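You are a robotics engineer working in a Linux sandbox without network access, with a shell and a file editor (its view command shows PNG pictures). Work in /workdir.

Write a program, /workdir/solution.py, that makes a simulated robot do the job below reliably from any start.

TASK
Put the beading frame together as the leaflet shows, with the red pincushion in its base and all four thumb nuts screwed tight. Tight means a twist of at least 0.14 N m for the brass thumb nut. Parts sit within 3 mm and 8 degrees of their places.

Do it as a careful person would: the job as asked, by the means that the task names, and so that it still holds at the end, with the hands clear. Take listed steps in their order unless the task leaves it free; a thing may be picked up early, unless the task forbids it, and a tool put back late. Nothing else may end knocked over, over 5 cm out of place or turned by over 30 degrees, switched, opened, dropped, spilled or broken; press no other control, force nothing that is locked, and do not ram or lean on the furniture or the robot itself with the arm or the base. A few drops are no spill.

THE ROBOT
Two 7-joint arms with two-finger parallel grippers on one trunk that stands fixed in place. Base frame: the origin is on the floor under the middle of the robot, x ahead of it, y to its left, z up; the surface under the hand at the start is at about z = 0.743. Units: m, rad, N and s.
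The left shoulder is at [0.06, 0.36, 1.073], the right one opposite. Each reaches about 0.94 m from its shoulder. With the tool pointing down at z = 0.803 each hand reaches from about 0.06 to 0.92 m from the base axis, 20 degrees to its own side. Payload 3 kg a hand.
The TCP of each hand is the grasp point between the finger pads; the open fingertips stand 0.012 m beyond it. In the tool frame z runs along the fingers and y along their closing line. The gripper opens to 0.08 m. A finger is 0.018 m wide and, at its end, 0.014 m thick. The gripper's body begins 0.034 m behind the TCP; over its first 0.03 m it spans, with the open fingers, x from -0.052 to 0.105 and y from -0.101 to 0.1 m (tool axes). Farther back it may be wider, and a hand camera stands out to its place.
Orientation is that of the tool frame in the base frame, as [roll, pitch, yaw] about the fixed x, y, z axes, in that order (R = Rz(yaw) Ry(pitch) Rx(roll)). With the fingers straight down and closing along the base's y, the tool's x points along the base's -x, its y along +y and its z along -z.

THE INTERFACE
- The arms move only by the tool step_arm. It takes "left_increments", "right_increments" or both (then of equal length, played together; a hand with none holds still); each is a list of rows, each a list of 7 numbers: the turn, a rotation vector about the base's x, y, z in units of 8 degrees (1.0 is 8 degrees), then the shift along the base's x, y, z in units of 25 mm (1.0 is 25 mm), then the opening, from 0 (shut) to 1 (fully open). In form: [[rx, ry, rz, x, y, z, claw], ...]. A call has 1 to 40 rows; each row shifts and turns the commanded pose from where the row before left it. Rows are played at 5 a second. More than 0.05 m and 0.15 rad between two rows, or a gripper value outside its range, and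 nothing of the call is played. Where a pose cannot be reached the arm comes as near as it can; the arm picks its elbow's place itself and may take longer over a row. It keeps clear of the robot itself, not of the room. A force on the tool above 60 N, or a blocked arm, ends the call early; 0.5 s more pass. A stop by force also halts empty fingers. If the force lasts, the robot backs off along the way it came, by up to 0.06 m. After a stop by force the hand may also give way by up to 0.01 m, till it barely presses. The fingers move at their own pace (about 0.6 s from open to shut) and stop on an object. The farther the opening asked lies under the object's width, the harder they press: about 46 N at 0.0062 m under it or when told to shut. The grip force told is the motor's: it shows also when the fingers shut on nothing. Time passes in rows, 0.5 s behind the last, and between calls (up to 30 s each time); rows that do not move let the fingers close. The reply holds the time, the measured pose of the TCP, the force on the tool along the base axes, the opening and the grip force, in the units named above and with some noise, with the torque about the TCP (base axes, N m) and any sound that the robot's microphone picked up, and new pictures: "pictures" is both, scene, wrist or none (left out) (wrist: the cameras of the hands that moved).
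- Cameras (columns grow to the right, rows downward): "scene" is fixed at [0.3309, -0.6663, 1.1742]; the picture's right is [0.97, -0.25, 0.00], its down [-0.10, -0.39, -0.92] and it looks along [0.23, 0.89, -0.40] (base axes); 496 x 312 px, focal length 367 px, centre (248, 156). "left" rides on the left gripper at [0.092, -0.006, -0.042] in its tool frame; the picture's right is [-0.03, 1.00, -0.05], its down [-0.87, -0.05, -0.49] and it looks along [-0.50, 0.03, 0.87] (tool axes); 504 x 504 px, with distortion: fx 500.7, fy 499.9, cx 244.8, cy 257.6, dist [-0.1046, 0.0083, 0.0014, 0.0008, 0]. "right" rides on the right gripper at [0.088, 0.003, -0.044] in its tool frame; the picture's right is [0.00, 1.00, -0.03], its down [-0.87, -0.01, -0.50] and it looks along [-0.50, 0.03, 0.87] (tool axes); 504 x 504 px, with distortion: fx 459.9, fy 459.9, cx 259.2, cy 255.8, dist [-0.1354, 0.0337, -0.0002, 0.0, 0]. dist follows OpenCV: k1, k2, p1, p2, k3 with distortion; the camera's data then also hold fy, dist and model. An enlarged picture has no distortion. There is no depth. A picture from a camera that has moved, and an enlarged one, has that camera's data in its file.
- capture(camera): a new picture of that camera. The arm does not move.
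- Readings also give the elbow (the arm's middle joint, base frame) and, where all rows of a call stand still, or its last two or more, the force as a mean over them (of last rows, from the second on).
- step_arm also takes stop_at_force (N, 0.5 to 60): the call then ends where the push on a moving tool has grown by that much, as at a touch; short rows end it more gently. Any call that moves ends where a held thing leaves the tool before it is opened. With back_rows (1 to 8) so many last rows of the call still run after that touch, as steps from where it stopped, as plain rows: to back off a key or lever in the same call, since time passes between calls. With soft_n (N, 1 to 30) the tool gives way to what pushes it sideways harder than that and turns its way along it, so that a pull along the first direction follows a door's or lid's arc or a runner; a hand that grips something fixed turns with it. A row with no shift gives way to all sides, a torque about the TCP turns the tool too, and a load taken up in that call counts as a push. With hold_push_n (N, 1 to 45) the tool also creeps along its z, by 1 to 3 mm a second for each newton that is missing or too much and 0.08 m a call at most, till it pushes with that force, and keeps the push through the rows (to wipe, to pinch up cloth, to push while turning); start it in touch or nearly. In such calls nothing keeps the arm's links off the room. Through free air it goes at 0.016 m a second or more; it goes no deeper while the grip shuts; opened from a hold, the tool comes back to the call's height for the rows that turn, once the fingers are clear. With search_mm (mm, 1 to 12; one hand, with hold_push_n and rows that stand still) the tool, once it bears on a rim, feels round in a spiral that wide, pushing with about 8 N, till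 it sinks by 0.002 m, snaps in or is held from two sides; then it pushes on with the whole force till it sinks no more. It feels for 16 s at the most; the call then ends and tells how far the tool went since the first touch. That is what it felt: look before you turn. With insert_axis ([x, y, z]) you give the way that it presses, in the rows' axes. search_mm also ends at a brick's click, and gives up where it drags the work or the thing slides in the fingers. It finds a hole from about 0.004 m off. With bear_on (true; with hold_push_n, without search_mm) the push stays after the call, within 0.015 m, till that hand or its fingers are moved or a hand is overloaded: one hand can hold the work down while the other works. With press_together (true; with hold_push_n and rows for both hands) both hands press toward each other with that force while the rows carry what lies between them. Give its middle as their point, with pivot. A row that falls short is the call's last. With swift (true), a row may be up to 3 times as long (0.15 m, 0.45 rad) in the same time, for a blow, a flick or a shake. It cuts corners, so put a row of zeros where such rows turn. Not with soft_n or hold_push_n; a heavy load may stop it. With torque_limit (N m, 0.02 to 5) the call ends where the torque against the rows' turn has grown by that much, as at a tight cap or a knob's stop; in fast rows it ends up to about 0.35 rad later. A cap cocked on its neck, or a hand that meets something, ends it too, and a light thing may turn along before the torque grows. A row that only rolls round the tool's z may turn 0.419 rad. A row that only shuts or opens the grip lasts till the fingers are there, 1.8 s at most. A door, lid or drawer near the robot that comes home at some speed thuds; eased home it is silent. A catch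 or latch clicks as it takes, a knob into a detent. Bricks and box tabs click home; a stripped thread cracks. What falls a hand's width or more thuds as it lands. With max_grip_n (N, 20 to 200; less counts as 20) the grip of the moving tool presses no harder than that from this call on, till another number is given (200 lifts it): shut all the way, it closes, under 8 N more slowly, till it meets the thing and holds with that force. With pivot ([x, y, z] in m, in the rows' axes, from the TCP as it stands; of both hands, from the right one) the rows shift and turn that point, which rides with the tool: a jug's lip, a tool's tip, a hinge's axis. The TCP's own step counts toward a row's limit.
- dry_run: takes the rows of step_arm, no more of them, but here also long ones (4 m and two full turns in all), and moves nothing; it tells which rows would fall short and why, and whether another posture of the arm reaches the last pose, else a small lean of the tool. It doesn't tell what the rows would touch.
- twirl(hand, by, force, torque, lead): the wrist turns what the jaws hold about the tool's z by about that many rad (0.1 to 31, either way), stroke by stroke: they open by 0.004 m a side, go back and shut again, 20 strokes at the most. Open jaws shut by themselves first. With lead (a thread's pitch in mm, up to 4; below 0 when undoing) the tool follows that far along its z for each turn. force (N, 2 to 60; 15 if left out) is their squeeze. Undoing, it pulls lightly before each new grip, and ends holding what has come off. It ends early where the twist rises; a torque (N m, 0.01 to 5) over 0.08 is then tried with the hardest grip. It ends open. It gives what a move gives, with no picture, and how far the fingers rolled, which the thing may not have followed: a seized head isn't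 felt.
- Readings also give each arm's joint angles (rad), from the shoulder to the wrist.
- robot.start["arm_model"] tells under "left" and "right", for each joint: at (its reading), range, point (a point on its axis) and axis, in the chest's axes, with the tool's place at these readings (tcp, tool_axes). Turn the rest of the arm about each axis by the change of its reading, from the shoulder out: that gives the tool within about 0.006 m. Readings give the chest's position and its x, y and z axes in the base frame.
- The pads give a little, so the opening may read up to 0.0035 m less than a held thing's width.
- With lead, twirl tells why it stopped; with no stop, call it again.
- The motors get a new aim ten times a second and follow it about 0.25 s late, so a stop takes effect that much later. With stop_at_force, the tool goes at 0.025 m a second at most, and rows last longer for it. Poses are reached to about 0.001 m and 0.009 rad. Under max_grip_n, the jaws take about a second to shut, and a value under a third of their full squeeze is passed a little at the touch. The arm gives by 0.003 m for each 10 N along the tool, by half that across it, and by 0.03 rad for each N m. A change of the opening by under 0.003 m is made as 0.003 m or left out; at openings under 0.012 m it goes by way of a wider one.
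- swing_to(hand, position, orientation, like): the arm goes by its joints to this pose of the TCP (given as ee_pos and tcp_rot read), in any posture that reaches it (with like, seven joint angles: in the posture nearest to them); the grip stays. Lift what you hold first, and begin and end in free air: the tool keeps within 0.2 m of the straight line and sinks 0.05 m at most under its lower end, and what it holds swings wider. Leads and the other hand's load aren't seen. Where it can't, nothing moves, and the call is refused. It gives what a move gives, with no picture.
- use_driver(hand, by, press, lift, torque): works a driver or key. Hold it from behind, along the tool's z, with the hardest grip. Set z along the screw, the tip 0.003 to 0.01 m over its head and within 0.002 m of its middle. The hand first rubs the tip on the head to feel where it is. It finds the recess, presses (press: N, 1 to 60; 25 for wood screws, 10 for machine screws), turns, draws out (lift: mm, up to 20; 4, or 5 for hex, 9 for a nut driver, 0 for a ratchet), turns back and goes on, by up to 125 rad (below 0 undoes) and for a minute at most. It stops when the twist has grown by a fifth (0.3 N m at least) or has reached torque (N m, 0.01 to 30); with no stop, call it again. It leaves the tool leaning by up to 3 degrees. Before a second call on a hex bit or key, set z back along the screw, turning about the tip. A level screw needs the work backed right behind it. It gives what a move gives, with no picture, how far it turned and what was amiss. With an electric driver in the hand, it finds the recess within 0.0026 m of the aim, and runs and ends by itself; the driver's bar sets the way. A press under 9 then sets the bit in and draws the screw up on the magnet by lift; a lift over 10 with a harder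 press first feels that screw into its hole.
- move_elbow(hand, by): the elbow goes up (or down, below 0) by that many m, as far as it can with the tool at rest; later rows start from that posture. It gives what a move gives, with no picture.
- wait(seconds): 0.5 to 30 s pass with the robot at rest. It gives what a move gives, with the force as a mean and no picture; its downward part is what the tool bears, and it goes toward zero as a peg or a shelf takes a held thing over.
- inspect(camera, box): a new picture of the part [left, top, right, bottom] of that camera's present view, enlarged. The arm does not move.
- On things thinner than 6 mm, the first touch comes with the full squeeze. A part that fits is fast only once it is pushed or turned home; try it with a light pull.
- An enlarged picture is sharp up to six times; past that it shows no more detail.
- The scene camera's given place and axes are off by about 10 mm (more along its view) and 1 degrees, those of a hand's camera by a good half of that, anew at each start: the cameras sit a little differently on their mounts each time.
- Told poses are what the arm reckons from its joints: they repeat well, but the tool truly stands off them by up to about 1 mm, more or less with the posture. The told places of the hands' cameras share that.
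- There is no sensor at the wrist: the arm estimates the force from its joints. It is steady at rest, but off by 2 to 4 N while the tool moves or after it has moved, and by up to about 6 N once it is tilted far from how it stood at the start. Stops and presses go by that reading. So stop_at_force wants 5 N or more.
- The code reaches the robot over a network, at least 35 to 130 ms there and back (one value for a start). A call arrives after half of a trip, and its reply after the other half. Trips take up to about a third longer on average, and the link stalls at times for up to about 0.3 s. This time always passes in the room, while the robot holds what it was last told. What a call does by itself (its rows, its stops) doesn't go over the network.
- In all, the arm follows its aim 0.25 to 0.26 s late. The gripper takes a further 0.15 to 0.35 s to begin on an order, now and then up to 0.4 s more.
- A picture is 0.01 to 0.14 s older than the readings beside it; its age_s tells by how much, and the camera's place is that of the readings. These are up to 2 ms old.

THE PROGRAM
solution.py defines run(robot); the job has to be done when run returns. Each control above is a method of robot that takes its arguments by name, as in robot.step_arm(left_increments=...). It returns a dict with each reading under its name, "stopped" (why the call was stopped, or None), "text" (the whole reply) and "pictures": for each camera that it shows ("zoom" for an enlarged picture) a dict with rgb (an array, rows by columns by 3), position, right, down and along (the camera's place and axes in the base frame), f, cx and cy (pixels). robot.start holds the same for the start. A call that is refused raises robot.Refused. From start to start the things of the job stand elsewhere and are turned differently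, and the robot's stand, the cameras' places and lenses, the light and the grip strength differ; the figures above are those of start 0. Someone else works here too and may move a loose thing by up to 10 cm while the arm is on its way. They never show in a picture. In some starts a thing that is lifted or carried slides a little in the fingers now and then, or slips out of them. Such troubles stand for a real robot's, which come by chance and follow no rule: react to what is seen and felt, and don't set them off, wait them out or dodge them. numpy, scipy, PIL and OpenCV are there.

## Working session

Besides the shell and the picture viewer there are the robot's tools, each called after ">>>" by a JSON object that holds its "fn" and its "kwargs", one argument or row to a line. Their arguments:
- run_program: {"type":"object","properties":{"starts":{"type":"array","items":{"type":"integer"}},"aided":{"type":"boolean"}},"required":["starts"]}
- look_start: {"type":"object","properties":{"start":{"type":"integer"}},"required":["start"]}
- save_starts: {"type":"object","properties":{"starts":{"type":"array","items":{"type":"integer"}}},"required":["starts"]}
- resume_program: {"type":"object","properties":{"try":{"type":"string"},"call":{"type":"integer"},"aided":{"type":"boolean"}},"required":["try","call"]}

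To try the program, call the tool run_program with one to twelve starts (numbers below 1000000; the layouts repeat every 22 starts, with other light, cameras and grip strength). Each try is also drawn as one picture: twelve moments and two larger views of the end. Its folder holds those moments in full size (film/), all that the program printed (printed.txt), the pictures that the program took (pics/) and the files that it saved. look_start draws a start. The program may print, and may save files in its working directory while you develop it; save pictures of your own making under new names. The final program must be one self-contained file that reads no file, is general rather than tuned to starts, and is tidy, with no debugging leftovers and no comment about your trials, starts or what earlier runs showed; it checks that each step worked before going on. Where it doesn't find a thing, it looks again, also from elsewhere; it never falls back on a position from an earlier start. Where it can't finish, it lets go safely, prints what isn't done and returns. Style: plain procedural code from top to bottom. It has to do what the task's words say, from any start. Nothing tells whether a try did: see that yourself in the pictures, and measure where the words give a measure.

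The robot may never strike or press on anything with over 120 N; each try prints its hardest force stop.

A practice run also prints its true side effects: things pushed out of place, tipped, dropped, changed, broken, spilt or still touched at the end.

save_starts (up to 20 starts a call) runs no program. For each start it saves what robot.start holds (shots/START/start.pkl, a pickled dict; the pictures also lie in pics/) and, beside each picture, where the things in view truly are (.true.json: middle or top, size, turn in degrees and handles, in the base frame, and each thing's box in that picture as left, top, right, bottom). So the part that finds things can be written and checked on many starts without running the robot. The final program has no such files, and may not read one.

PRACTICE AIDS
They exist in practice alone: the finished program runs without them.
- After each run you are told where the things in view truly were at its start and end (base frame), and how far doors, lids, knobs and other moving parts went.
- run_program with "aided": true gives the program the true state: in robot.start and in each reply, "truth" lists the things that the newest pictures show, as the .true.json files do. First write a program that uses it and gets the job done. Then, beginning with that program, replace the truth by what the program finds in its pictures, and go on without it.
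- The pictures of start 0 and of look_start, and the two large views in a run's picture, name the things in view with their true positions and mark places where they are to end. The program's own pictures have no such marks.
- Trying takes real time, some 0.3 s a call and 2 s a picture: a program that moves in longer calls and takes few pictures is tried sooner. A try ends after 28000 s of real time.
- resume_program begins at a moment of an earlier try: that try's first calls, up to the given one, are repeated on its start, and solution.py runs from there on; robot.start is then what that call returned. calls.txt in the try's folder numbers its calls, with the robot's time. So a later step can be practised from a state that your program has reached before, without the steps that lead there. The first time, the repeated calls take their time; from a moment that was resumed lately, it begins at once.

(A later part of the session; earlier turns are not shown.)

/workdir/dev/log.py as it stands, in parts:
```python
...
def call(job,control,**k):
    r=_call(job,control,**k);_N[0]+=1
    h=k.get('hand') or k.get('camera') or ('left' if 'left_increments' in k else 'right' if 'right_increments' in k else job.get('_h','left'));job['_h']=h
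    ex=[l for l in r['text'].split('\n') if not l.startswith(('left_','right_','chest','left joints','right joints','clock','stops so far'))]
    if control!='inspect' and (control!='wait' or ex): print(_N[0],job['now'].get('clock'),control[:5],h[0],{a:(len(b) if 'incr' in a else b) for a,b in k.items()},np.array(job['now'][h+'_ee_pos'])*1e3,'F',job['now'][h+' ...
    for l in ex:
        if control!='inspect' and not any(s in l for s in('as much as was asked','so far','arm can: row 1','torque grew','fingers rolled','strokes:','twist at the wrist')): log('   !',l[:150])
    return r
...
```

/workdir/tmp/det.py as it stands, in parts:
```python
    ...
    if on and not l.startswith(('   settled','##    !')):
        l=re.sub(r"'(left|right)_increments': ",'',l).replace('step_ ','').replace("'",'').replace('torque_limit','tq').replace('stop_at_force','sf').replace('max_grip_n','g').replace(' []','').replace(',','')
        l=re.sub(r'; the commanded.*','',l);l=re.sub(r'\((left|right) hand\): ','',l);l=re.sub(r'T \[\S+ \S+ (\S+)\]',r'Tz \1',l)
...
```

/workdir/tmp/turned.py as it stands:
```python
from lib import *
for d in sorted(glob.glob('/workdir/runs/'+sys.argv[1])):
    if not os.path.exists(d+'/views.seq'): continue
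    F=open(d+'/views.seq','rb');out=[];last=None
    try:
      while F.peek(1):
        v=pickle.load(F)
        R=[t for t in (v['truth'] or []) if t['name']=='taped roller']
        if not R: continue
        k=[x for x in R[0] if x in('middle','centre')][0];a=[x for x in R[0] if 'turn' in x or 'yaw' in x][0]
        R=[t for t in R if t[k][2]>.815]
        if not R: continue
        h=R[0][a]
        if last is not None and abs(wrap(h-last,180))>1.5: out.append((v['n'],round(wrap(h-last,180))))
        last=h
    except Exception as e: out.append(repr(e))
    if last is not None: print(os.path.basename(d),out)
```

>>> {"fn": "run_program", "kwargs": {
  "starts": [301,302,142,16,305,274],
  "aided": true
}}

```text
start 301: the program ran to its end; ended at 2236 s after 1271 calls; force stops 0; side effects: none; picture: runs/048_start301/film.png
truly, at the start (base frame, m): red pincushion middle [0.398, 0.117, 0.76], turned 44.0 degrees; frame leg middle [0.653, 0.093, 0.791], turned -61.0 degrees; frame leg middle [0.668, 0.043, 0.791], turned 27.0 degrees; frame leg middle [0.603, 0.078, 0.791], turned 103.0 degrees; frame leg middle [0.618, 0.028, 0.791], turned -172.0 degrees; side slat middle [0.572, 0.505, 0.764], turned 105.0 degrees; taped roller middle [0.548, 0.591, 0.77], turned -170.0 degrees; side slat middle [0.557, 0.544, 0.764], turned -70.0 degrees; taped roller middle [0.539, 0.638, 0.77], turned 10.0 degrees; brass thumb nut middle [0.431, 0.196, 0.744], turned 82.0 degrees; brass thumb nut middle [0.768, -0.072, 0.744], turned 96.0 degrees; brass thumb nut middle [0.578, -0.157, 0.75], turned 98.0 degrees; brass thumb nut middle [0.421, -0.032, 0.744], turned 82.0 degrees; glue bottle middle [0.334, 0.475, 0.825], turned 38.0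 degrees; leg block middle [0.603, 0.05, 0.747], turned -73.0 degrees; nut board middle [0.649, -0.092, 0.743], turned -84.0 degrees
truly, at the end (base frame, m): red pincushion middle [0.59, 0.284, 0.77], turned 23.0 degrees; frame leg middle [0.665, 0.36, 0.796], turned -9.0 degrees; frame leg middle [0.634, 0.187, 0.796], turned 76.0 degrees; frame leg middle [0.516, 0.209, 0.796], turned 171.0 degrees; side slat middle [0.605, 0.371, 0.822], turned 79.0 degrees; taped roller middle [0.65, 0.273, 0.832], turned 80.0 degrees; side slat middle [0.576, 0.198, 0.822], turned -100.0 degrees; taped roller middle [0.531, 0.296, 0.832], turned -100.0 degrees; brass thumb nut middle [0.516, 0.209, 0.845], turned -50.0 degrees; brass thumb nut middle [0.634, 0.187, 0.845], turned 96.0 degrees; brass thumb nut middle [0.547, 0.382, 0.845], turned -165.0 degrees; brass thumb nut middle [0.665, 0.36, 0.845], turned 177.0 degrees
A nut is down and has stood 0.23 N m or more three times.
A nut is down and has stood 0.23 N m or more three times.
A nut is down and has stood 0.22 N m or more three times.
A nut is down and has stood 0.23 N m or more three times.
The frame is together and its four nuts are tight.

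start 302: the program ran to its end; ended at 2137 s after 1219 calls; force stops 0; side effects: none; picture: runs/048_start302/film.png
truly, at the start (base frame, m): red pincushion middle [0.82, -0.358, 0.765], turned -165.0 degrees; frame leg middle [0.763, -0.108, 0.797], turned 66.0 degrees; frame leg middle [0.741, -0.157, 0.797], turned 55.0 degrees; frame leg middle [0.714, -0.086, 0.797], turned -18.0 degrees; frame leg middle [0.692, -0.135, 0.797], turned 66.0 degrees; side slat middle [0.672, 0.286, 0.768], turned -88.0 degrees; taped roller middle [0.686, 0.381, 0.774], turned -179.0 degrees; side slat middle [0.67, 0.333, 0.768], turned 92.0 degrees; taped roller middle [0.668, 0.427, 0.774], turned 2.0 degrees; brass thumb nut middle [0.546, -0.089, 0.749], turned 127.0 degrees; brass thumb nut middle [0.65, -0.339, 0.749], turned 23.0 degrees; brass thumb nut middle [0.559, -0.311, 0.749], turned -26.0 degrees; brass thumb nut middle [0.758, -0.251, 0.749], turned -94.0 degrees; purple flower trim middle [0.562, -0.395, 0.763], turned -66.0 degrees; nut board middle [0.648, -0.237, 0.747], turned -111.0 degrees; pink flower trim middle [0.622, -0.409, 0.763], turned -29.0 degrees
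truly, at the end (base frame, m): red pincushion middle [0.751, 0.092, 0.776], turned -61.0 degrees; frame leg middle [0.654, 0.037, 0.803], turned 63.0 degrees; frame leg middle [0.766, -0.018, 0.803], turned -27.0 degrees; frame leg middle [0.847, 0.146, 0.803], turned 60.0 degrees; side slat middle [0.711, 0.01, 0.83], turned -117.0 degrees; taped roller middle [0.807, 0.064, 0.84], turned -116.0 degrees; side slat middle [0.791, 0.174, 0.83], turned 64.0 degrees; taped roller middle [0.695, 0.119, 0.84], turned 64.0 degrees; brass thumb nut middle [0.735, 0.201, 0.853], turned -55.0 degrees; brass thumb nut middle [0.654, 0.037, 0.853], turned -31.0 degrees; brass thumb nut middle [0.847, 0.146, 0.853], turned -50.0 degrees; brass thumb nut middle [0.766, -0.018, 0.853], turned 36.0 degrees
A nut is down and has stood 0.23 N m or more three times.
A nut is down and has stood 0.26 N m or more three times.
A nut is down and has stood 0.27 N m or more three times.
A nut is down and has stood 0.23 N m or more three times.
The frame is together and its four nuts are tight.

start 142: the program ran to its end; ended at 2672 s after 1617 calls; force stops 0; side effects: none; picture: runs/048_start142/film.png
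truly, at the start (base frame, m): red pincushion middle [0.51, 0.117, 0.759], turned -63.0 degrees; frame leg middle [0.796, -0.039, 0.792], turned -72.0 degrees; frame leg middle [0.803, -0.093, 0.792], turned -163.0 degrees; frame leg middle [0.742, -0.046, 0.792], turned -166.0 degrees; frame leg middle [0.749, -0.1, 0.792], turned 97.0 degrees; side slat middle [0.502, 0.318, 0.76], turned 78.0 degrees; taped roller middle [0.521, 0.427, 0.768], turned -173.0 degrees; side slat middle [0.527, 0.373, 0.762], turned -89.0 degrees; taped roller middle [0.502, 0.467, 0.768], turned 8.0 degrees; brass thumb nut middle [0.826, 0.099, 0.743], turned -176.0 degrees; brass thumb nut middle [0.643, -0.329, 0.743], turned 108.0 degrees; brass thumb nut middle [0.587, -0.191, 0.743], turned -44.0 degrees; brass thumb nut middle [0.71, -0.202, 0.748], turned 151.0 degrees; bar board middle [0.512, 0.395, 0.747], turned -82.0 degrees; glue bottle middle [0.745, 0.437, 0.823], turned 31.0 degrees; beading frame base middle [0.673, 0.131, 0.749], turned -75.0 degrees
truly, at the end (base frame, m): red pincushion middle [0.672, 0.131, 0.77], turned -49.0 degrees; frame leg middle [0.758, 0.058, 0.797], turned -74.0 degrees; frame leg middle [0.587, 0.203, 0.797], turned -165.0 degrees; frame leg middle [0.71, 0.237, 0.797], turned -165.0 degrees; frame leg middle [0.635, 0.025, 0.797], turned 105.0 degrees; side slat middle [0.697, 0.042, 0.825], turned 105.0 degrees; taped roller middle [0.734, 0.147, 0.836], turned 105.0 degrees; side slat middle [0.648, 0.22, 0.825], turned -74.0 degrees; taped roller middle [0.821, 0.206, 0.747], turned -75.0 degrees; brass thumb nut middle [0.459, 0.0, 0.743], turned -35.0 degrees; brass thumb nut middle [0.643, -0.329, 0.743], turned 108.0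 degrees; brass thumb nut middle [0.587, -0.191, 0.743], turned -44.0 degrees; brass thumb nut middle [0.71, -0.202, 0.748], turned 151.0 degrees; glue bottle middle [0.745, 0.437, 0.823], turned 31.0 degrees; beading frame base middle [0.672, 0.131, 0.749], turned -75.0 degrees; spray bottle middle [0.741, 0.616, 0.871], turned -34.0 degrees

start 16: the program ran to its end; ended at 2165 s after 1280 calls; force stops 0; side effects: none; picture: runs/048_start16/film.png
truly, at the start (base frame, m): red pincushion middle [0.82, -0.358, 0.765], turned -165.0 degrees; frame leg middle [0.763, -0.108, 0.797], turned 66.0 degrees; frame leg middle [0.741, -0.157, 0.797], turned 55.0 degrees; frame leg middle [0.714, -0.086, 0.797], turned -18.0 degrees; frame leg middle [0.692, -0.135, 0.797], turned 66.0 degrees; side slat middle [0.672, 0.286, 0.768], turned -88.0 degrees; taped roller middle [0.686, 0.381, 0.774], turned -179.0 degrees; side slat middle [0.67, 0.333, 0.768], turned 92.0 degrees; taped roller middle [0.668, 0.427, 0.774], turned 2.0 degrees; brass thumb nut middle [0.546, -0.089, 0.749], turned 127.0 degrees; brass thumb nut middle [0.65, -0.339, 0.749], turned 23.0 degrees; brass thumb nut middle [0.559, -0.311, 0.749], turned -26.0 degrees; brass thumb nut middle [0.758, -0.251, 0.749], turned -94.0 degrees; nut board middle [0.648, -0.237, 0.747], turned -111.0 degrees; purple flower trim middle [0.562, -0.395, 0.763], turned -66.0 degrees; beading frame base middle [0.751, 0.091, 0.755], turned -116.0 degrees
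truly, at the end (base frame, m): red pincushion middle [0.8, 0.246, 0.776], turned -177.0 degrees; frame leg middle [0.689, 0.239, 0.803], turned -30.0 degrees; frame leg middle [0.91, 0.254, 0.803], turned -120.0 degrees; frame leg middle [0.847, 0.147, 0.803], turned -32.0 degrees; side slat middle [0.879, 0.201, 0.83], turned 150.0 degrees; taped roller middle [0.831, 0.3, 0.84], turned 150.0 degrees; side slat middle [0.72, 0.292, 0.83], turned -31.0 degrees; taped roller middle [0.768, 0.193, 0.84], turned -31.0 degrees; brass thumb nut middle [0.91, 0.254, 0.853], turned 25.0 degrees; brass thumb nut middle [0.689, 0.239, 0.853], turned -15.0 degrees; brass thumb nut middle [0.847, 0.147, 0.853], turned -148.0 degrees; brass thumb nut middle [0.753, 0.346, 0.853], turned 118.0 degrees
A nut is down and has stood 0.26 N m or more three times.
A nut is down and has stood 0.26 N m or more three times.
A nut is down and has stood 0.25 N m or more three times.
A nut is down and has stood 0.23 N m or more three times.
The frame is together and its four nuts are tight.

start 305: the program ran to its end; ended at 3221 s after 1697 calls; force stops 0; side effects: none; picture: runs/048_start305/film.png
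truly, at the start (base frame, m): red pincushion middle [0.609, 0.058, 0.772], turned -71.0 degrees; frame leg middle [0.837, -0.164, 0.805], turned -22.0 degrees; frame leg middle [0.828, -0.218, 0.805], turned -113.0 degrees; frame leg middle [0.783, -0.155, 0.805], turned -18.0 degrees; frame leg middle [0.774, -0.209, 0.805], turned 84.0 degrees; side slat middle [0.678, 0.268, 0.775], turned 25.0 degrees; taped roller middle [0.765, 0.311, 0.781], turned 130.0 degrees; side slat middle [0.737, 0.271, 0.775], turned 38.0 degrees; taped roller middle [0.792, 0.341, 0.781], turned -47.0 degrees; brass thumb nut middle [0.734, -0.365, 0.756], turned 51.0 degrees; brass thumb nut middle [0.602, -0.268, 0.756], turned -34.0 degrees; brass thumb nut middle [0.647, -0.388, 0.756], turned 106.0 degrees; brass thumb nut middle [0.753, -0.312, 0.756], turned 149.0 degrees; beading frame base middle [0.761, 0.018, 0.762], turned -96.0 degrees; bar board middle [0.74, 0.293, 0.759], turned -137.0 degrees; nut board middle [0.671, -0.32, 0.754], turned -103.0 degrees
truly, at the end (base frame, m): red pincushion middle [0.762, 0.017, 0.783], turned 22.0 degrees; frame leg middle [0.688, -0.068, 0.811], turned 81.0 degrees; frame leg middle [0.815, -0.082, 0.811], turned -99.0 degrees; frame leg middle [0.709, 0.117, 0.811], turned -8.0 degrees; frame leg middle [0.836, 0.103, 0.811], turned -99.0 degrees; side slat middle [0.752, -0.075, 0.838], turned -97.0 degrees; taped roller middle [0.825, 0.01, 0.849], turned 84.0 degrees; side slat middle [0.773, 0.109, 0.838], turned -97.0 degrees; taped roller middle [0.7, 0.025, 0.849], turned -96.0 degrees; brass thumb nut middle [0.815, -0.082, 0.862], turned 130.0 degrees; brass thumb nut middle [0.836, 0.103, 0.862], turned -142.0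 degrees; brass thumb nut middle [0.688, -0.068, 0.862], turned -122.0 degrees; brass thumb nut middle [0.709, 0.117, 0.862], turned -156.0 degrees
A nut is down and has stood 0.23 N m or more three times.
A nut is down and has stood 0.23 N m or more three times.
A nut is down and has stood 0.32 N m or more three times.
A nut is down and has stood 0.22 N m or more three times.
The frame is together and its four nuts are tight.

start 274: the program ran to its end; ended at 2246 s after 1335 calls; force stops 0; side effects: none; picture: runs/048_start274/film.png
truly, at the start (base frame, m): red pincushion middle [0.51, 0.117, 0.759], turned -63.0 degrees; frame leg middle [0.796, -0.039, 0.792], turned -72.0 degrees; frame leg middle [0.803, -0.093, 0.792], turned -163.0 degrees; frame leg middle [0.742, -0.046, 0.792], turned -166.0 degrees; frame leg middle [0.749, -0.1, 0.792], turned 97.0 degrees; side slat middle [0.502, 0.318, 0.76], turned 78.0 degrees; taped roller middle [0.521, 0.427, 0.768], turned -173.0 degrees; side slat middle [0.527, 0.373, 0.762], turned -89.0 degrees; taped roller middle [0.502, 0.467, 0.768], turned 8.0 degrees; brass thumb nut middle [0.826, 0.099, 0.743], turned -176.0 degrees; brass thumb nut middle [0.643, -0.329, 0.743], turned 108.0 degrees; brass thumb nut middle [0.587, -0.191, 0.743], turned -44.0 degrees; brass thumb nut middle [0.71, -0.202, 0.748], turned 151.0 degrees; bar board middle [0.512, 0.395, 0.747], turned -82.0 degrees; leg block middle [0.736, -0.074, 0.746], turned -83.0 degrees; nut board middle [0.788, -0.224, 0.741], turned 118.0 degrees
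truly, at the end (base frame, m): red pincushion middle [0.673, 0.131, 0.77], turned -64.0 degrees; frame leg middle [0.588, 0.204, 0.797], turned 12.0 degrees; frame leg middle [0.758, 0.058, 0.797], turned -168.0 degrees; frame leg middle [0.71, 0.237, 0.797], turned -169.0 degrees; frame leg middle [0.635, 0.025, 0.797], turned 101.0 degrees; side slat middle [0.648, 0.221, 0.825], turned 105.0 degrees; taped roller middle [0.612, 0.115, 0.836], turned 105.0 degrees; side slat middle [0.697, 0.042, 0.825], turned -75.0 degrees; taped roller middle [0.734, 0.147, 0.836], turned -75.0 degrees; brass thumb nut middle [0.71, 0.237, 0.848], turned 74.0 degrees; brass thumb nut middle [0.588, 0.204, 0.848], turned -170.0 degrees; brass thumb nut middle [0.758, 0.058, 0.848], turned 156.0 degrees; brass thumb nut middle [0.635, 0.025, 0.848], turned -56.0 degrees
A nut is down and has stood 0.25 N m or more three times.
A nut is down and has stood 0.23 N m or more three times.
A nut is down and has stood 0.23 N m or more three times.
A nut is down and has stood 0.23 N m or more three times.
The frame is together and its four nuts are tight.
```

```bash
cd /workdir; for r in runs/048_*; do echo == $r; grep -h "  nut \|TROUBLE\|Error" $r/log.txt | grep "L[0-9]\|W[0-9]\|TROU\|Error" | sed 's/L[0-9.]*:-\?[0-9]*/L/g; s/L L/LL/g; s/L L/LL/g' | cut -c1-260; done; cd tmp; python turned.py '048*'
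```

```text
== runs/048_start142
148 TROUBLE RuntimeError('the cushion left the fingers')
608 TROUBLE RuntimeError('the roller left the fingers')
747 TROUBLE RuntimeError('the roller cannot be brought to its place')
805 TROUBLE RuntimeError('the roller cannot be brought to its place')
863 TROUBLE RuntimeError('the roller cannot be brought to its place')
921 TROUBLE RuntimeError('the roller cannot be brought to its place')
979 TROUBLE RuntimeError('the roller cannot be brought to its place')
1037 TROUBLE RuntimeError('the roller cannot be brought to its place')
1095 TROUBLE RuntimeError('the roller cannot be brought to its place')
1153 TROUBLE RuntimeError('the roller cannot be brought to its place')
1211 TROUBLE RuntimeError('the roller cannot be brought to its place')
1269 TROUBLE RuntimeError('the roller cannot be brought to its place')
1327 TROUBLE RuntimeError('the roller cannot be brought to its place')
1385 TROUBLE RuntimeError('the roller cannot be brought to its place')
1443 TROUBLE RuntimeError('the roller cannot be brought to its place')
1501 TROUBLE RuntimeError('the roller cannot be brought to its place')
1559 TROUBLE RuntimeError('the roller cannot be brought to its place')
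1617 TROUBLE RuntimeError('the roller cannot be brought to its place')
    if _TR['bad']>=18: raise KeyError('too many')
KeyError: 'too many'
== runs/048_start16
724   nut left [-2.1  1.   1.1] gap 0.7 turned 36.9 tilt 0  LLLLLL W4.1! 16 14 18 5 19 26 29 28 t 1073.4 real 999
868   nut right [-1.   1.4  0.7] gap 0.7 turned 37.9 tilt 0  LLLLLL W4.1! 11 11 17 15 26 27 17 15 7 28 t 1347.8 real 1497
1003   nut right [-1.   0.9  0.7] gap 0.7 turned 35.5 tilt 0  LLLLLLL W3.0! 7 W0.1! 13 25 10 25 31 t 1602.5 real 1956
1268 TROUBLE RuntimeError('the frame is not where it was')
1278   nut left [-0.2 -0.6  2. ] gap 0.8 turned 40.0 tilt 0  LLLLLLLLLLLL -2 -1 2 -2 1 0 1 6 -4 -1 1 -13 0 5 17 33 17 23 17 17 7 29 t 2159.4 real 3156
== runs/048_start274
792   nut left [ 0.2  0.3 -0.1] gap 1.2 turned 40.3 tilt 0  LLLLLL W4.2 W1.3! 7 W0.1! 16 25 9 47 9 20 19 16 13 31 t 1159.2 real 1179
970   nut right [-0.7  1.4  0.8] gap 0.3 turned 42.0 tilt 0  LLLLLLL W4.2 W1.3! 9 22 16 23 13 19 15 10 13 17 28 14 21 23 26 t 1489.5 real 1746
1125   nut left [0.1 0.1 0.2] gap 0.5 turned 39.9 tilt 0  LLLLLL W4.2 W1.4! 10 9 8 10 31 14 10 23 7 21 40 t 1777.3 real 2223
1333   nut right [-0.1  1.7  0.6] gap 0.4 turned 40.3 tilt 8  LLLLLL -1 -9 3 2 0 14 -11 -2 -2 3 4 0 0 4 29 20 18 6 32 21 19 20 23 t 2236.8 real 3194
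== runs/048_start301
752 TROUBLE RuntimeError('the frame is not where it was')
758   nut left [ 0.1 -0.2  0.5] gap 0.5 turned 44.9 tilt 0  LLLLLL W0.4! 2 W4.2 W3.4! 5 W0.1! 10 21 20 19 20 9 15 23 21 14 29 18 28 t 1154.5 real 1466
941 TROUBLE RuntimeError('the frame is not where it was')
947   nut right [ 0.1 -0.5 -0.5] gap 1.2 turned 44.7 tilt 0  LLLLLL W4.2 W4.2 W0.4! 10 11 15 18 13 19 12 23 14 17 24 8 16 32 t 1545.7 real 2280
1102   nut left [ 2.4  1.1 -0.5] gap 1.4 turned 42.4 tilt 0  LLLLLLL W4.2 W4.2 W0.1! 9 10 14 19 24 21 19 28 22 t 1892.2 real 3059
1145 TROUBLE RuntimeError('the place for the nut is not where it was')
1269   nut left [ 0.7 -2.2  0.2] gap 0.5 turned 40.9 tilt 0  LLLLLLL W4.2 W4.2 W0.1! 8 10 32 13 26 23 t 2229.1 real 3770
== runs/048_start302
693   nut left [-0.5 -0.5  0.3] gap 0.7 turned 35.4 tilt 0  LLLLLL W4.1! 13 12 23 30 24 t 1084.0 real 991
721 TROUBLE RuntimeError('the nut has moved')
855   nut right [ 0.1 -0.2  1.1] gap 0.3 turned 36.0 tilt 0  LLLLLLL W3.0! 9 12 13 19 26 13 35 40 t 1403.5 real 1491
1011   nut right [-0.3 -0.1 -0.1] gap 0.7 turned 38.5 tilt 0  LLLLLL W4.2! 14 11 19 27 19 11 16 14 41 9 30 t 1684.6 real 1996
1217   nut left [-0.1 -1.  -0.5] gap 0.7 turned 36.5 tilt 23  LLLLLLLLLLLL 2 -2 -2 2 2 3 1 9 11 15 18 23 19 23 25 t 2129.3 real 2852
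== runs/048_start305
564 TROUBLE RuntimeError('the roller cannot be brought there as it is held')
583 TROUBLE RuntimeError('the roller cannot be brought there as it is held')
777 TROUBLE RuntimeError('something kept the fingers from the nut')
926   nut right [ 0.6 -0.   0.5] gap 0.3 turned 43.2 tilt 0  LLLLLL W4.2 W4.2 W3.0! 11 23 21 12 25 25 t 1472.6 real 1418
1216   nut right [ 1.2 -0.   1.4] gap 0.2 turned 46.0 tilt 0  LLLLLLLLLLL 3 1 2 2 2 3 2 2 2 2 2 1 3 -4 2 3 2 0 2 2 3 4 1 1 9 2 1 2 19 25 10 16 23 26 t 2142.1 real 2841
1371   nut left [0.3 0.1 0.7] gap 0.2 turned 43.8 tilt 0  LLLLLLL W4.2 W4.2 W3.0! 10 9 14 12 32 35 35 t 2498.9 real 3466
1691   nut left [1.1 0.1 0.5] gap 0.3 turned 46.0 tilt 22  LLLLLLLLLLLL 5 2 2 3 2 2 -2 3 2 4 2 4 2 0 4 4 3 3 1 4 5 -7 -2 8 1 2 -5 10 6 7 12 25 22 22 t 3211.0 real 4952
048_start142 [(605, -83), (652, 82), (656, 44), (665, 22), (671, 32)]
048_start16 [(505, -15), (510, 77), (564, -64), (567, 63), (1252, 86)]
048_start274 [(558, -17), (562, -66), (606, 82), (611, -82)]
048_start301 [(497, -83), (737, -8), (926, -12), (1099, -4), (1266, -2)]
048_start302 [(497, 48), (501, 24), (506, -9)]
048_start305 [(550, -86), (559, 22), (564, 17), (568, -39), (578, 22), (583, 17), (611, 7), (647, -90), (650, -68), (654, -29)]
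```

```bash
cd /workdir; awk '$1>=1130 && $1<=1252' runs/048_start16/detail.txt | grep -A1 "torque_limit': 0.3}" | grep -v "^--" | sed "s/'torque_limit'/tl/; s/_increments//; s/step_ l//; s/(left hand).*//" | cut -c1-150
```

```text
1140 1870.8  {'left': 39, tl: 0.3} [846.6 146.  867.2] F [-0.3, -0.2, -2.0] T [-0.16, -0.19, 0.05] w 0.0234 j7 0.908 ['stopped in row 24 
1141 1871.8  {'left': 1} [846.6 146.  867.1] F [-0.1, -0.2, -3.0] T [-0.17, -0.22, 0.07] w 0.0343 j7 0.908 []
1144 1882.3  {'left': 39, tl: 0.3} [847.  146.  866.3] F [-0.2, -0.1, 1.1] T [0.12, -0.04, -0.05] w 0.0238 j7 0.677 []
1145 1883.6  {'left': 1} [847.  146.1 866.3] F [1.0, -1.1, -3.0] T [0.04, -0.05, -0.04] w 0.0347 j7 0.675 []
1149 1889.8  {'left': 39, tl: 0.3} [846.9 145.5 866.6] F [-1.0, 0.7, -0.6] T [-0.22, -0.22, 0.0] w 0.0234 j7 1.105 ['stopped in row 8 
1150 1890.8  {'left': 1} [846.9 145.5 866.5] F [-0.8, 0.6, -1.8] T [-0.23, -0.21, -0.02] w 0.0355 j7 1.103 []
1153 1901.4  {'left': 39, tl: 0.3} [847.  146.2 866.3] F [-0.3, 0.4, -2.6] T [-0.13, -0.11, -0.01] w 0.0238 j7 0.836 ['stopped in row 29 
1154 1902.3  {'left': 1} [847.  146.3 866.2] F [0.1, 0.6, -3.2] T [-0.11, -0.09, 0.01] w 0.0347 j7 0.836 []
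1158 1907.6  {'left': 39, tl: 0.3} [846.5 145.9 865.9] F [-0.7, 0.2, -1.4] T [-0.17, -0.27, 0.07] w 0.0238 j7 1.133 ['stopped in row 6 
1159 1908.7  {'left': 1} [846.5 145.8 865.8] F [-0.7, -0.4, -2.1] T [-0.19, -0.29, 0.06] w 0.0347 j7 1.133 []
1162 1919.0  {'left': 39, tl: 0.3} [846.8 146.2 866.4] F [-2.3, 0.0, 3.6] T [-0.18, -0.1, 0.12] w 0.0238 j7 0.684 []
1163 1920.6  {'left': 1} [846.7 146.3 866.4] F [-1.1, 0.2, -1.1] T [-0.14, -0.17, 0.12] w 0.0347 j7 0.684 []
1167 1933.9  {'left': 39, tl: 0.3} [846.4 146.1 866.6] F [0.9, -0.2, -1.3] T [-0.2, -0.1, 0.28] w 0.0238 j7 0.695 ['stopped in row 39 
1168 1934.9  {'left': 1} [846.3 146.1 866.4] F [0.8, -0.3, -2.5] T [-0.23, -0.12, 0.27] w 0.0347 j7 0.695 []
1172 1946.7  {'left': 39, tl: 0.3} [846.5 146.2 866.7] F [-0.9, 0.0, 2.5] T [0.11, -0.13, -0.01] w 0.023 j7 0.691 []
1173 1948.2  {'left': 1} [846.3 146.2 867.1] F [0.2, -0.1, -2.2] T [0.07, -0.21, -0.07] w 0.0351 j7 0.691 []
1179 1963.0  {'left': 39, tl: 0.3} [847.  146.8 866.6] F [0.5, 1.5, 0.5] T [0.1, -0.28, -0.1] w 0.0238 j7 0.684 []
1180 1964.2  {'left': 1} [846.8 146.4 865. ] F [-0.3, -0.4, -3.6] T [-0.18, -0.25, -0.06] w 0.0347 j7 0.686 []
1184 1975.8  {'left': 39, tl: 0.3} [846.6 145.8 867.8] F [-2.2, 0.7, 1.7] T [-0.03, -0.24, -0.05] w 0.023 j7 0.688 []
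1185 1977.4  {'left': 1} [846.6 145.9 867.8] F [-1.0, 0.2, -2.4] T [0.0, -0.24, -0.04] w 0.0351 j7 0.688 []
1191 1990.6  {'left': 39, tl: 0.3} [846.4 146.3 866.9] F [-1.9, 0.4, 1.8] T [-0.03, -0.19, -0.13] w 0.0234 j7 0.689 []
1192 1992.0  {'left': 1} [846.2 146.2 866.9] F [-1.1, -0.8, -2.2] T [-0.14, -0.21, -0.14] w 0.0343 j7 0.693 []
1197 2005.9  {'left': 39, tl: 0.3} [846.7 146.3 866. ] F [-1.8, 1.3, 1.6] T [-0.18, -0.31, -0.19] w 0.0238 j7 0.695 []
1198 2007.2  {'left': 1} [846.3 146.2 863.8] F [0.2, 0.8, -1.6] T [-0.32, -0.15, -0.06] w 0.0347 j7 0.686 []
1202 2018.6  {'left': 39, tl: 0.3} [846.9 145.9 866.8] F [-2.2, 0.7, 1.4] T [-0.05, -0.13, -0.1] w 0.023 j7 0.698 []
1203 2020.4  {'left': 1} [847.  146.  866.9] F [-0.8, 0.5, -2.9] T [-0.09, -0.24, -0.1] w 0.0355 j7 0.698 []
1208 2035.2  {'left': 39, tl: 0.3} [847.1 146.  866.4] F [0.1, 0.9, 1.9] T [-0.13, 0.08, -0.08] w 0.0238 j7 0.7 []
1209 2036.8  {'left': 1} [847.1 146.  866.4] F [0.7, 1.2, -2.8] T [-0.18, -0.02, -0.13] w 0.0347 j7 0.7 []
1214 2051.7  {'left': 39, tl: 0.3} [846.7 146.  866.5] F [-0.7, 0.1, 1.6] T [-0.21, 0.14, 0.03] w 0.023 j7 0.705 []
1215 2053.3  {'left': 1} [846.6 146.2 866.6] F [0.1, -0.7, -2.8] T [-0.13, -0.05, -0.14] w 0.0351 j7 0.703 []
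1220 2060.3  {'left': 11, tl: 0.3} [846.7 145.4 866.8] F [-1.7, 2.1, 2.0] T [-0.27, -0.03, 0.16] w 0.0238 j7 0.955 []
1221 2061.7  {'left': 1} [846.6 145.4 866.7] F [-0.6, 1.4, -2.6] T [-0.26, -0.27, -0.17] w 0.0347 j7 0.955 []
1225 2066.9  {'left': 11, tl: 0.3} [846.4 146.1 867. ] F [0.2, 0.7, -1.1] T [-0.22, -0.07, 0.1] w 0.0238 j7 0.909 ['stopped in row 6 
1226 2067.8  {'left': 1} [846.3 146.  866.8] F [0.0, 0.4, -2.4] T [-0.2, 0.0, -0.07] w 0.0347 j7 0.908 []
1229 2073.1  {'left': 11, tl: 0.3} [846.6 146.2 865.7] F [0.5, -0.7, -0.7] T [-0.07, -0.02, 0.11] w 0.0238 j7 1.143 ['stopped in row 5 
1230 2074.0  {'left': 1} [846.4 146.2 865.8] F [-0.6, -0.5, -1.4] T [-0.03, 0.02, -0.12] w 0.0347 j7 1.14 []
1233 2079.5  {'left': 11, tl: 0.3} [846.6 145.5 866.6] F [-1.9, 1.2, 1.5] T [-0.12, -0.18, 0.07] w 0.0238 j7 0.946 []
1234 2080.9  {'left': 1} [846.4 145.2 866.6] F [0.1, 0.1, -0.8] T [-0.09, 0.05, -0.1] w 0.0347 j7 0.946 []
1238 2087.5  {'left': 11, tl: 0.3} [846.1 146.4 866.8] F [-0.3, -0.6, -0.8] T [-0.07, -0.31, 0.1] w 0.0238 j7 0.86 ['stopped in row 11 
1239 2088.5  {'left': 1} [846.1 146.4 866.7] F [-1.8, -0.1, -1.4] T [-0.04, -0.41, -0.07] w 0.0347 j7 0.852 []
1243 2093.3  {'left': 11, tl: 0.3} [846.5 145.5 866.1] F [-0.5, -0.1, -1.2] T [-0.04, -0.07, 0.08] w 0.0234 j7 1.145 ['stopped in row 5 
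1244 2094.5  {'left': 1} [846.5 145.5 866. ] F [-0.3, 0.0, -2.0] T [-0.02, -0.05, 0.01] w 0.0343 j7 1.145 []
1247 2099.5  {'left': 11, tl: 0.3} [846.6 145.8 866.3] F [-0.1, 0.7, -2.3] T [-0.26, -0.02, 0.19] w 0.0238 j7 1.014 ['stopped in row 8 
1248 2100.7  {'left': 1} [846.6 145.9 866.3] F [0.0, 1.1, -3.4] T [-0.16, -0.1, -0.1] w 0.0347 j7 1.005 []
```

View /workdir/runs/048_start142/film.png

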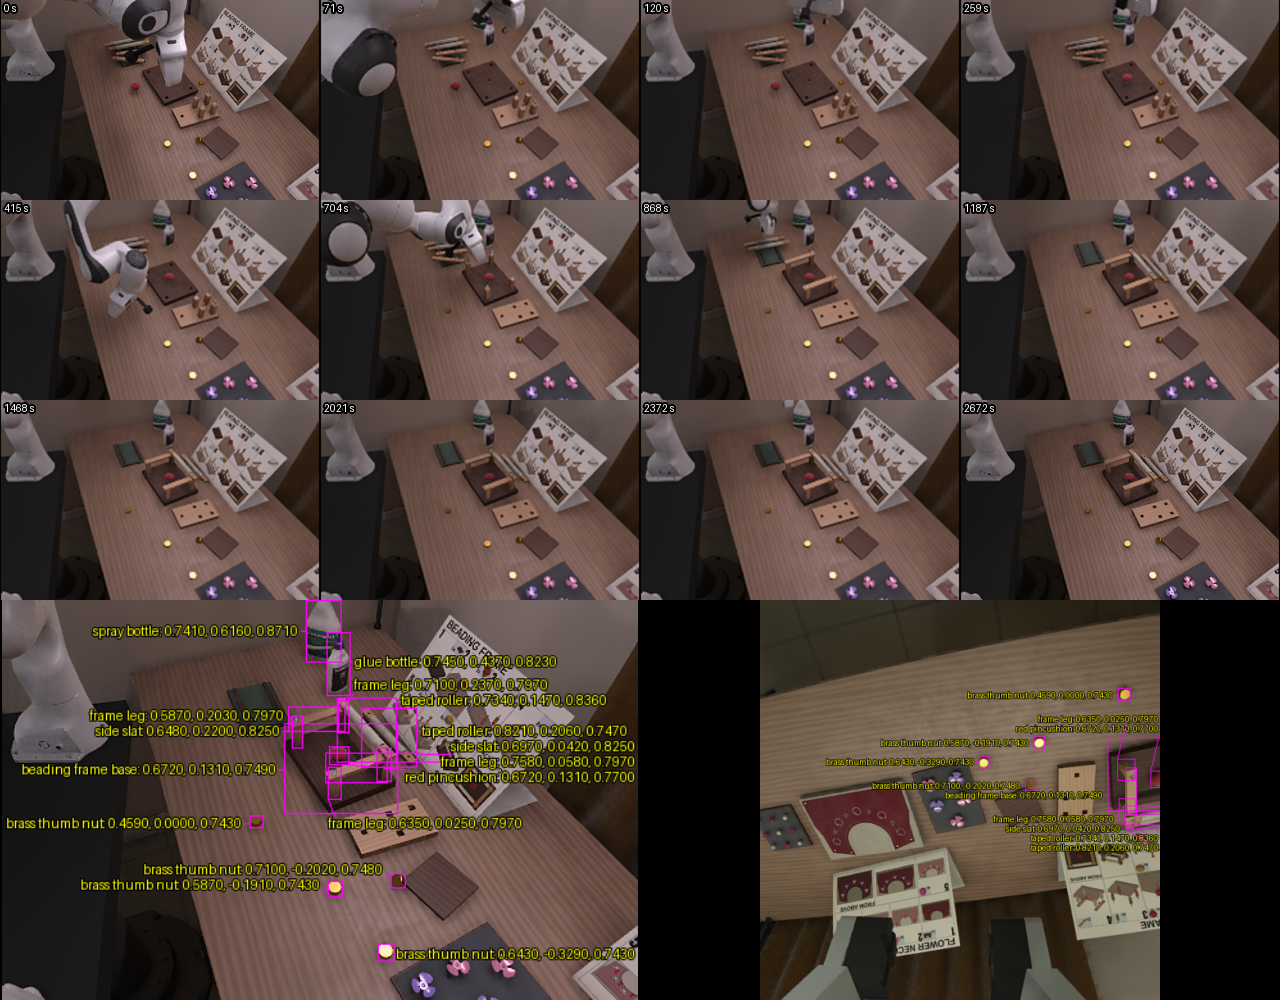

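```bash
cd /workdir && awk '$1>=585 && $1<=810' runs/048_start142/log.txt | cut -c1-170; awk '$1>=600 && $1<=609' runs/048_start142/detail.txt | cut -c1-170
```

```text
588   examine roller [-0.1  0.6  0.1] tilt 0 0.70
588 TAKE roller left [502.5 466.6 770.9] cost 0.9 tilt 15 open 30 
599   hold [-0.7 -0.3  0.1] [-0.7  0.5 -0.3] 0.81 w 0.0207
608    ! heard: thud
608    ! stopped in row 2 (left hand): the held thing left the tool; the commanded pose is now the measured one
608 TROUBLE RuntimeError('the roller left the fingers')
629 stock [671.8 130.3 761.3] 0.9750 [('r', 76), ('r', 74), ('n', 75), ('n', 69), ('n', 60), ('n', 58)]
641   examine roller [ 0.3  0.5 -0.3] tilt 180 0.71
641 TAKE roller left [521.3 426.6 770.9] cost 0.5 tilt 7 open 35 
652   hold [ 0.   0.1 -0.3] [-0. -0.  0.] 0.90 w 0.021
666   seat [733.3 147.2 835.3] [ 0.3  0.2 -0.2] [ 0.  0. -0.] 0.50 0.63 tilt 8
671   hold [-0.  -0.1  0.1] [ 0.  0. -0.] 0.88 w 0.021
678   lower [0.6 0.2 0.3] [ 0.  -0.4  0.1]
688   sits [ 1.3 -0.4 -1.5] [ 0.1 -0.3  0.1] 0.58 t 1000.3 real 714
699   examine roller [-0.2 -0.2  0.6] tilt 180 0.56
699 reconsidered
711   examine roller [ 0.4  0.3 -0.1] tilt 179 0.68
747 stock [672.5 130.  761.3] 0.9750 [('r', 70), ('n', 75), ('n', 69), ('n', 60), ('n', 58)]
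747 TROUBLE RuntimeError('the roller cannot be brought to its place')
747 TAKE roller right [821.  205.  743.1] cost 50.3 tilt 180 open 50000 
758   examine roller [-0.1  0.4  0.6] tilt 0 0.68
758 reconsidered
769   examine roller [ 0.2 -0.1 -0.2] tilt 179 0.66
805 stock [672.6 130.  761.3] 0.9750 [('r', 72), ('n', 75), ('n', 69), ('n', 60), ('n', 58)]
805 TROUBLE RuntimeError('the roller cannot be brought to its place')
805 TAKE roller right [821.  204.9 743.4] cost 50.3 tilt 180 open 50000 
600 879.4 step_ l {'left_increments': 5} [540.1 359.8 935.2] F [1.3, 0.6, -1.8] T [-0.04, 0.35, -0.13] w 0.0207 j7 -0.271 []
601 881.0 step_ l {'left_increments': 5} [ 577.2  253.4 1038.2] F [1.1, 0.0, -1.6] T [-0.02, 0.27, -0.07] w 0.0207 j7 -0.56 []
602 882.2 swing l {'hand': 'left', 'position': [0.5776932264612515, 0.2536392424488362, 1.0376491173911921], 'orientation': [-3.1348796450530405, -0.25964722960498876, 2.
603 883.7 step_ l {'left_increments': 4} [ 607.8  168.9 1121. ] F [1.0, 0.3, -2.0] T [0.15, 0.28, -0.13] w 0.0207 j7 -0.848 []
607 887.5 step_ l {'left_increments': 7} [ 795.7  199.5 1017.4] F [1.3, -0.1, -0.9] T [0.02, 0.18, -0.05] w 0.0207 j7 -1.014 []
608 888.7 step_ l {'left_increments': 2} [801.3 197.5 956.3] F [0.8, 1.3, -0.6] T [-0.12, 0.21, -0.05] w 0.0 j7 -0.988 ['heard: thud', 'stopped in row 2 (left hand): the 
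609 889.8 step_ l {'left_increments': 2} [ 794.1  198.7 1015.2] F [1.2, 0.7, -1.3] T [0.06, 0.17, -0.05] w 0.0801 j7 -1.009 []
```

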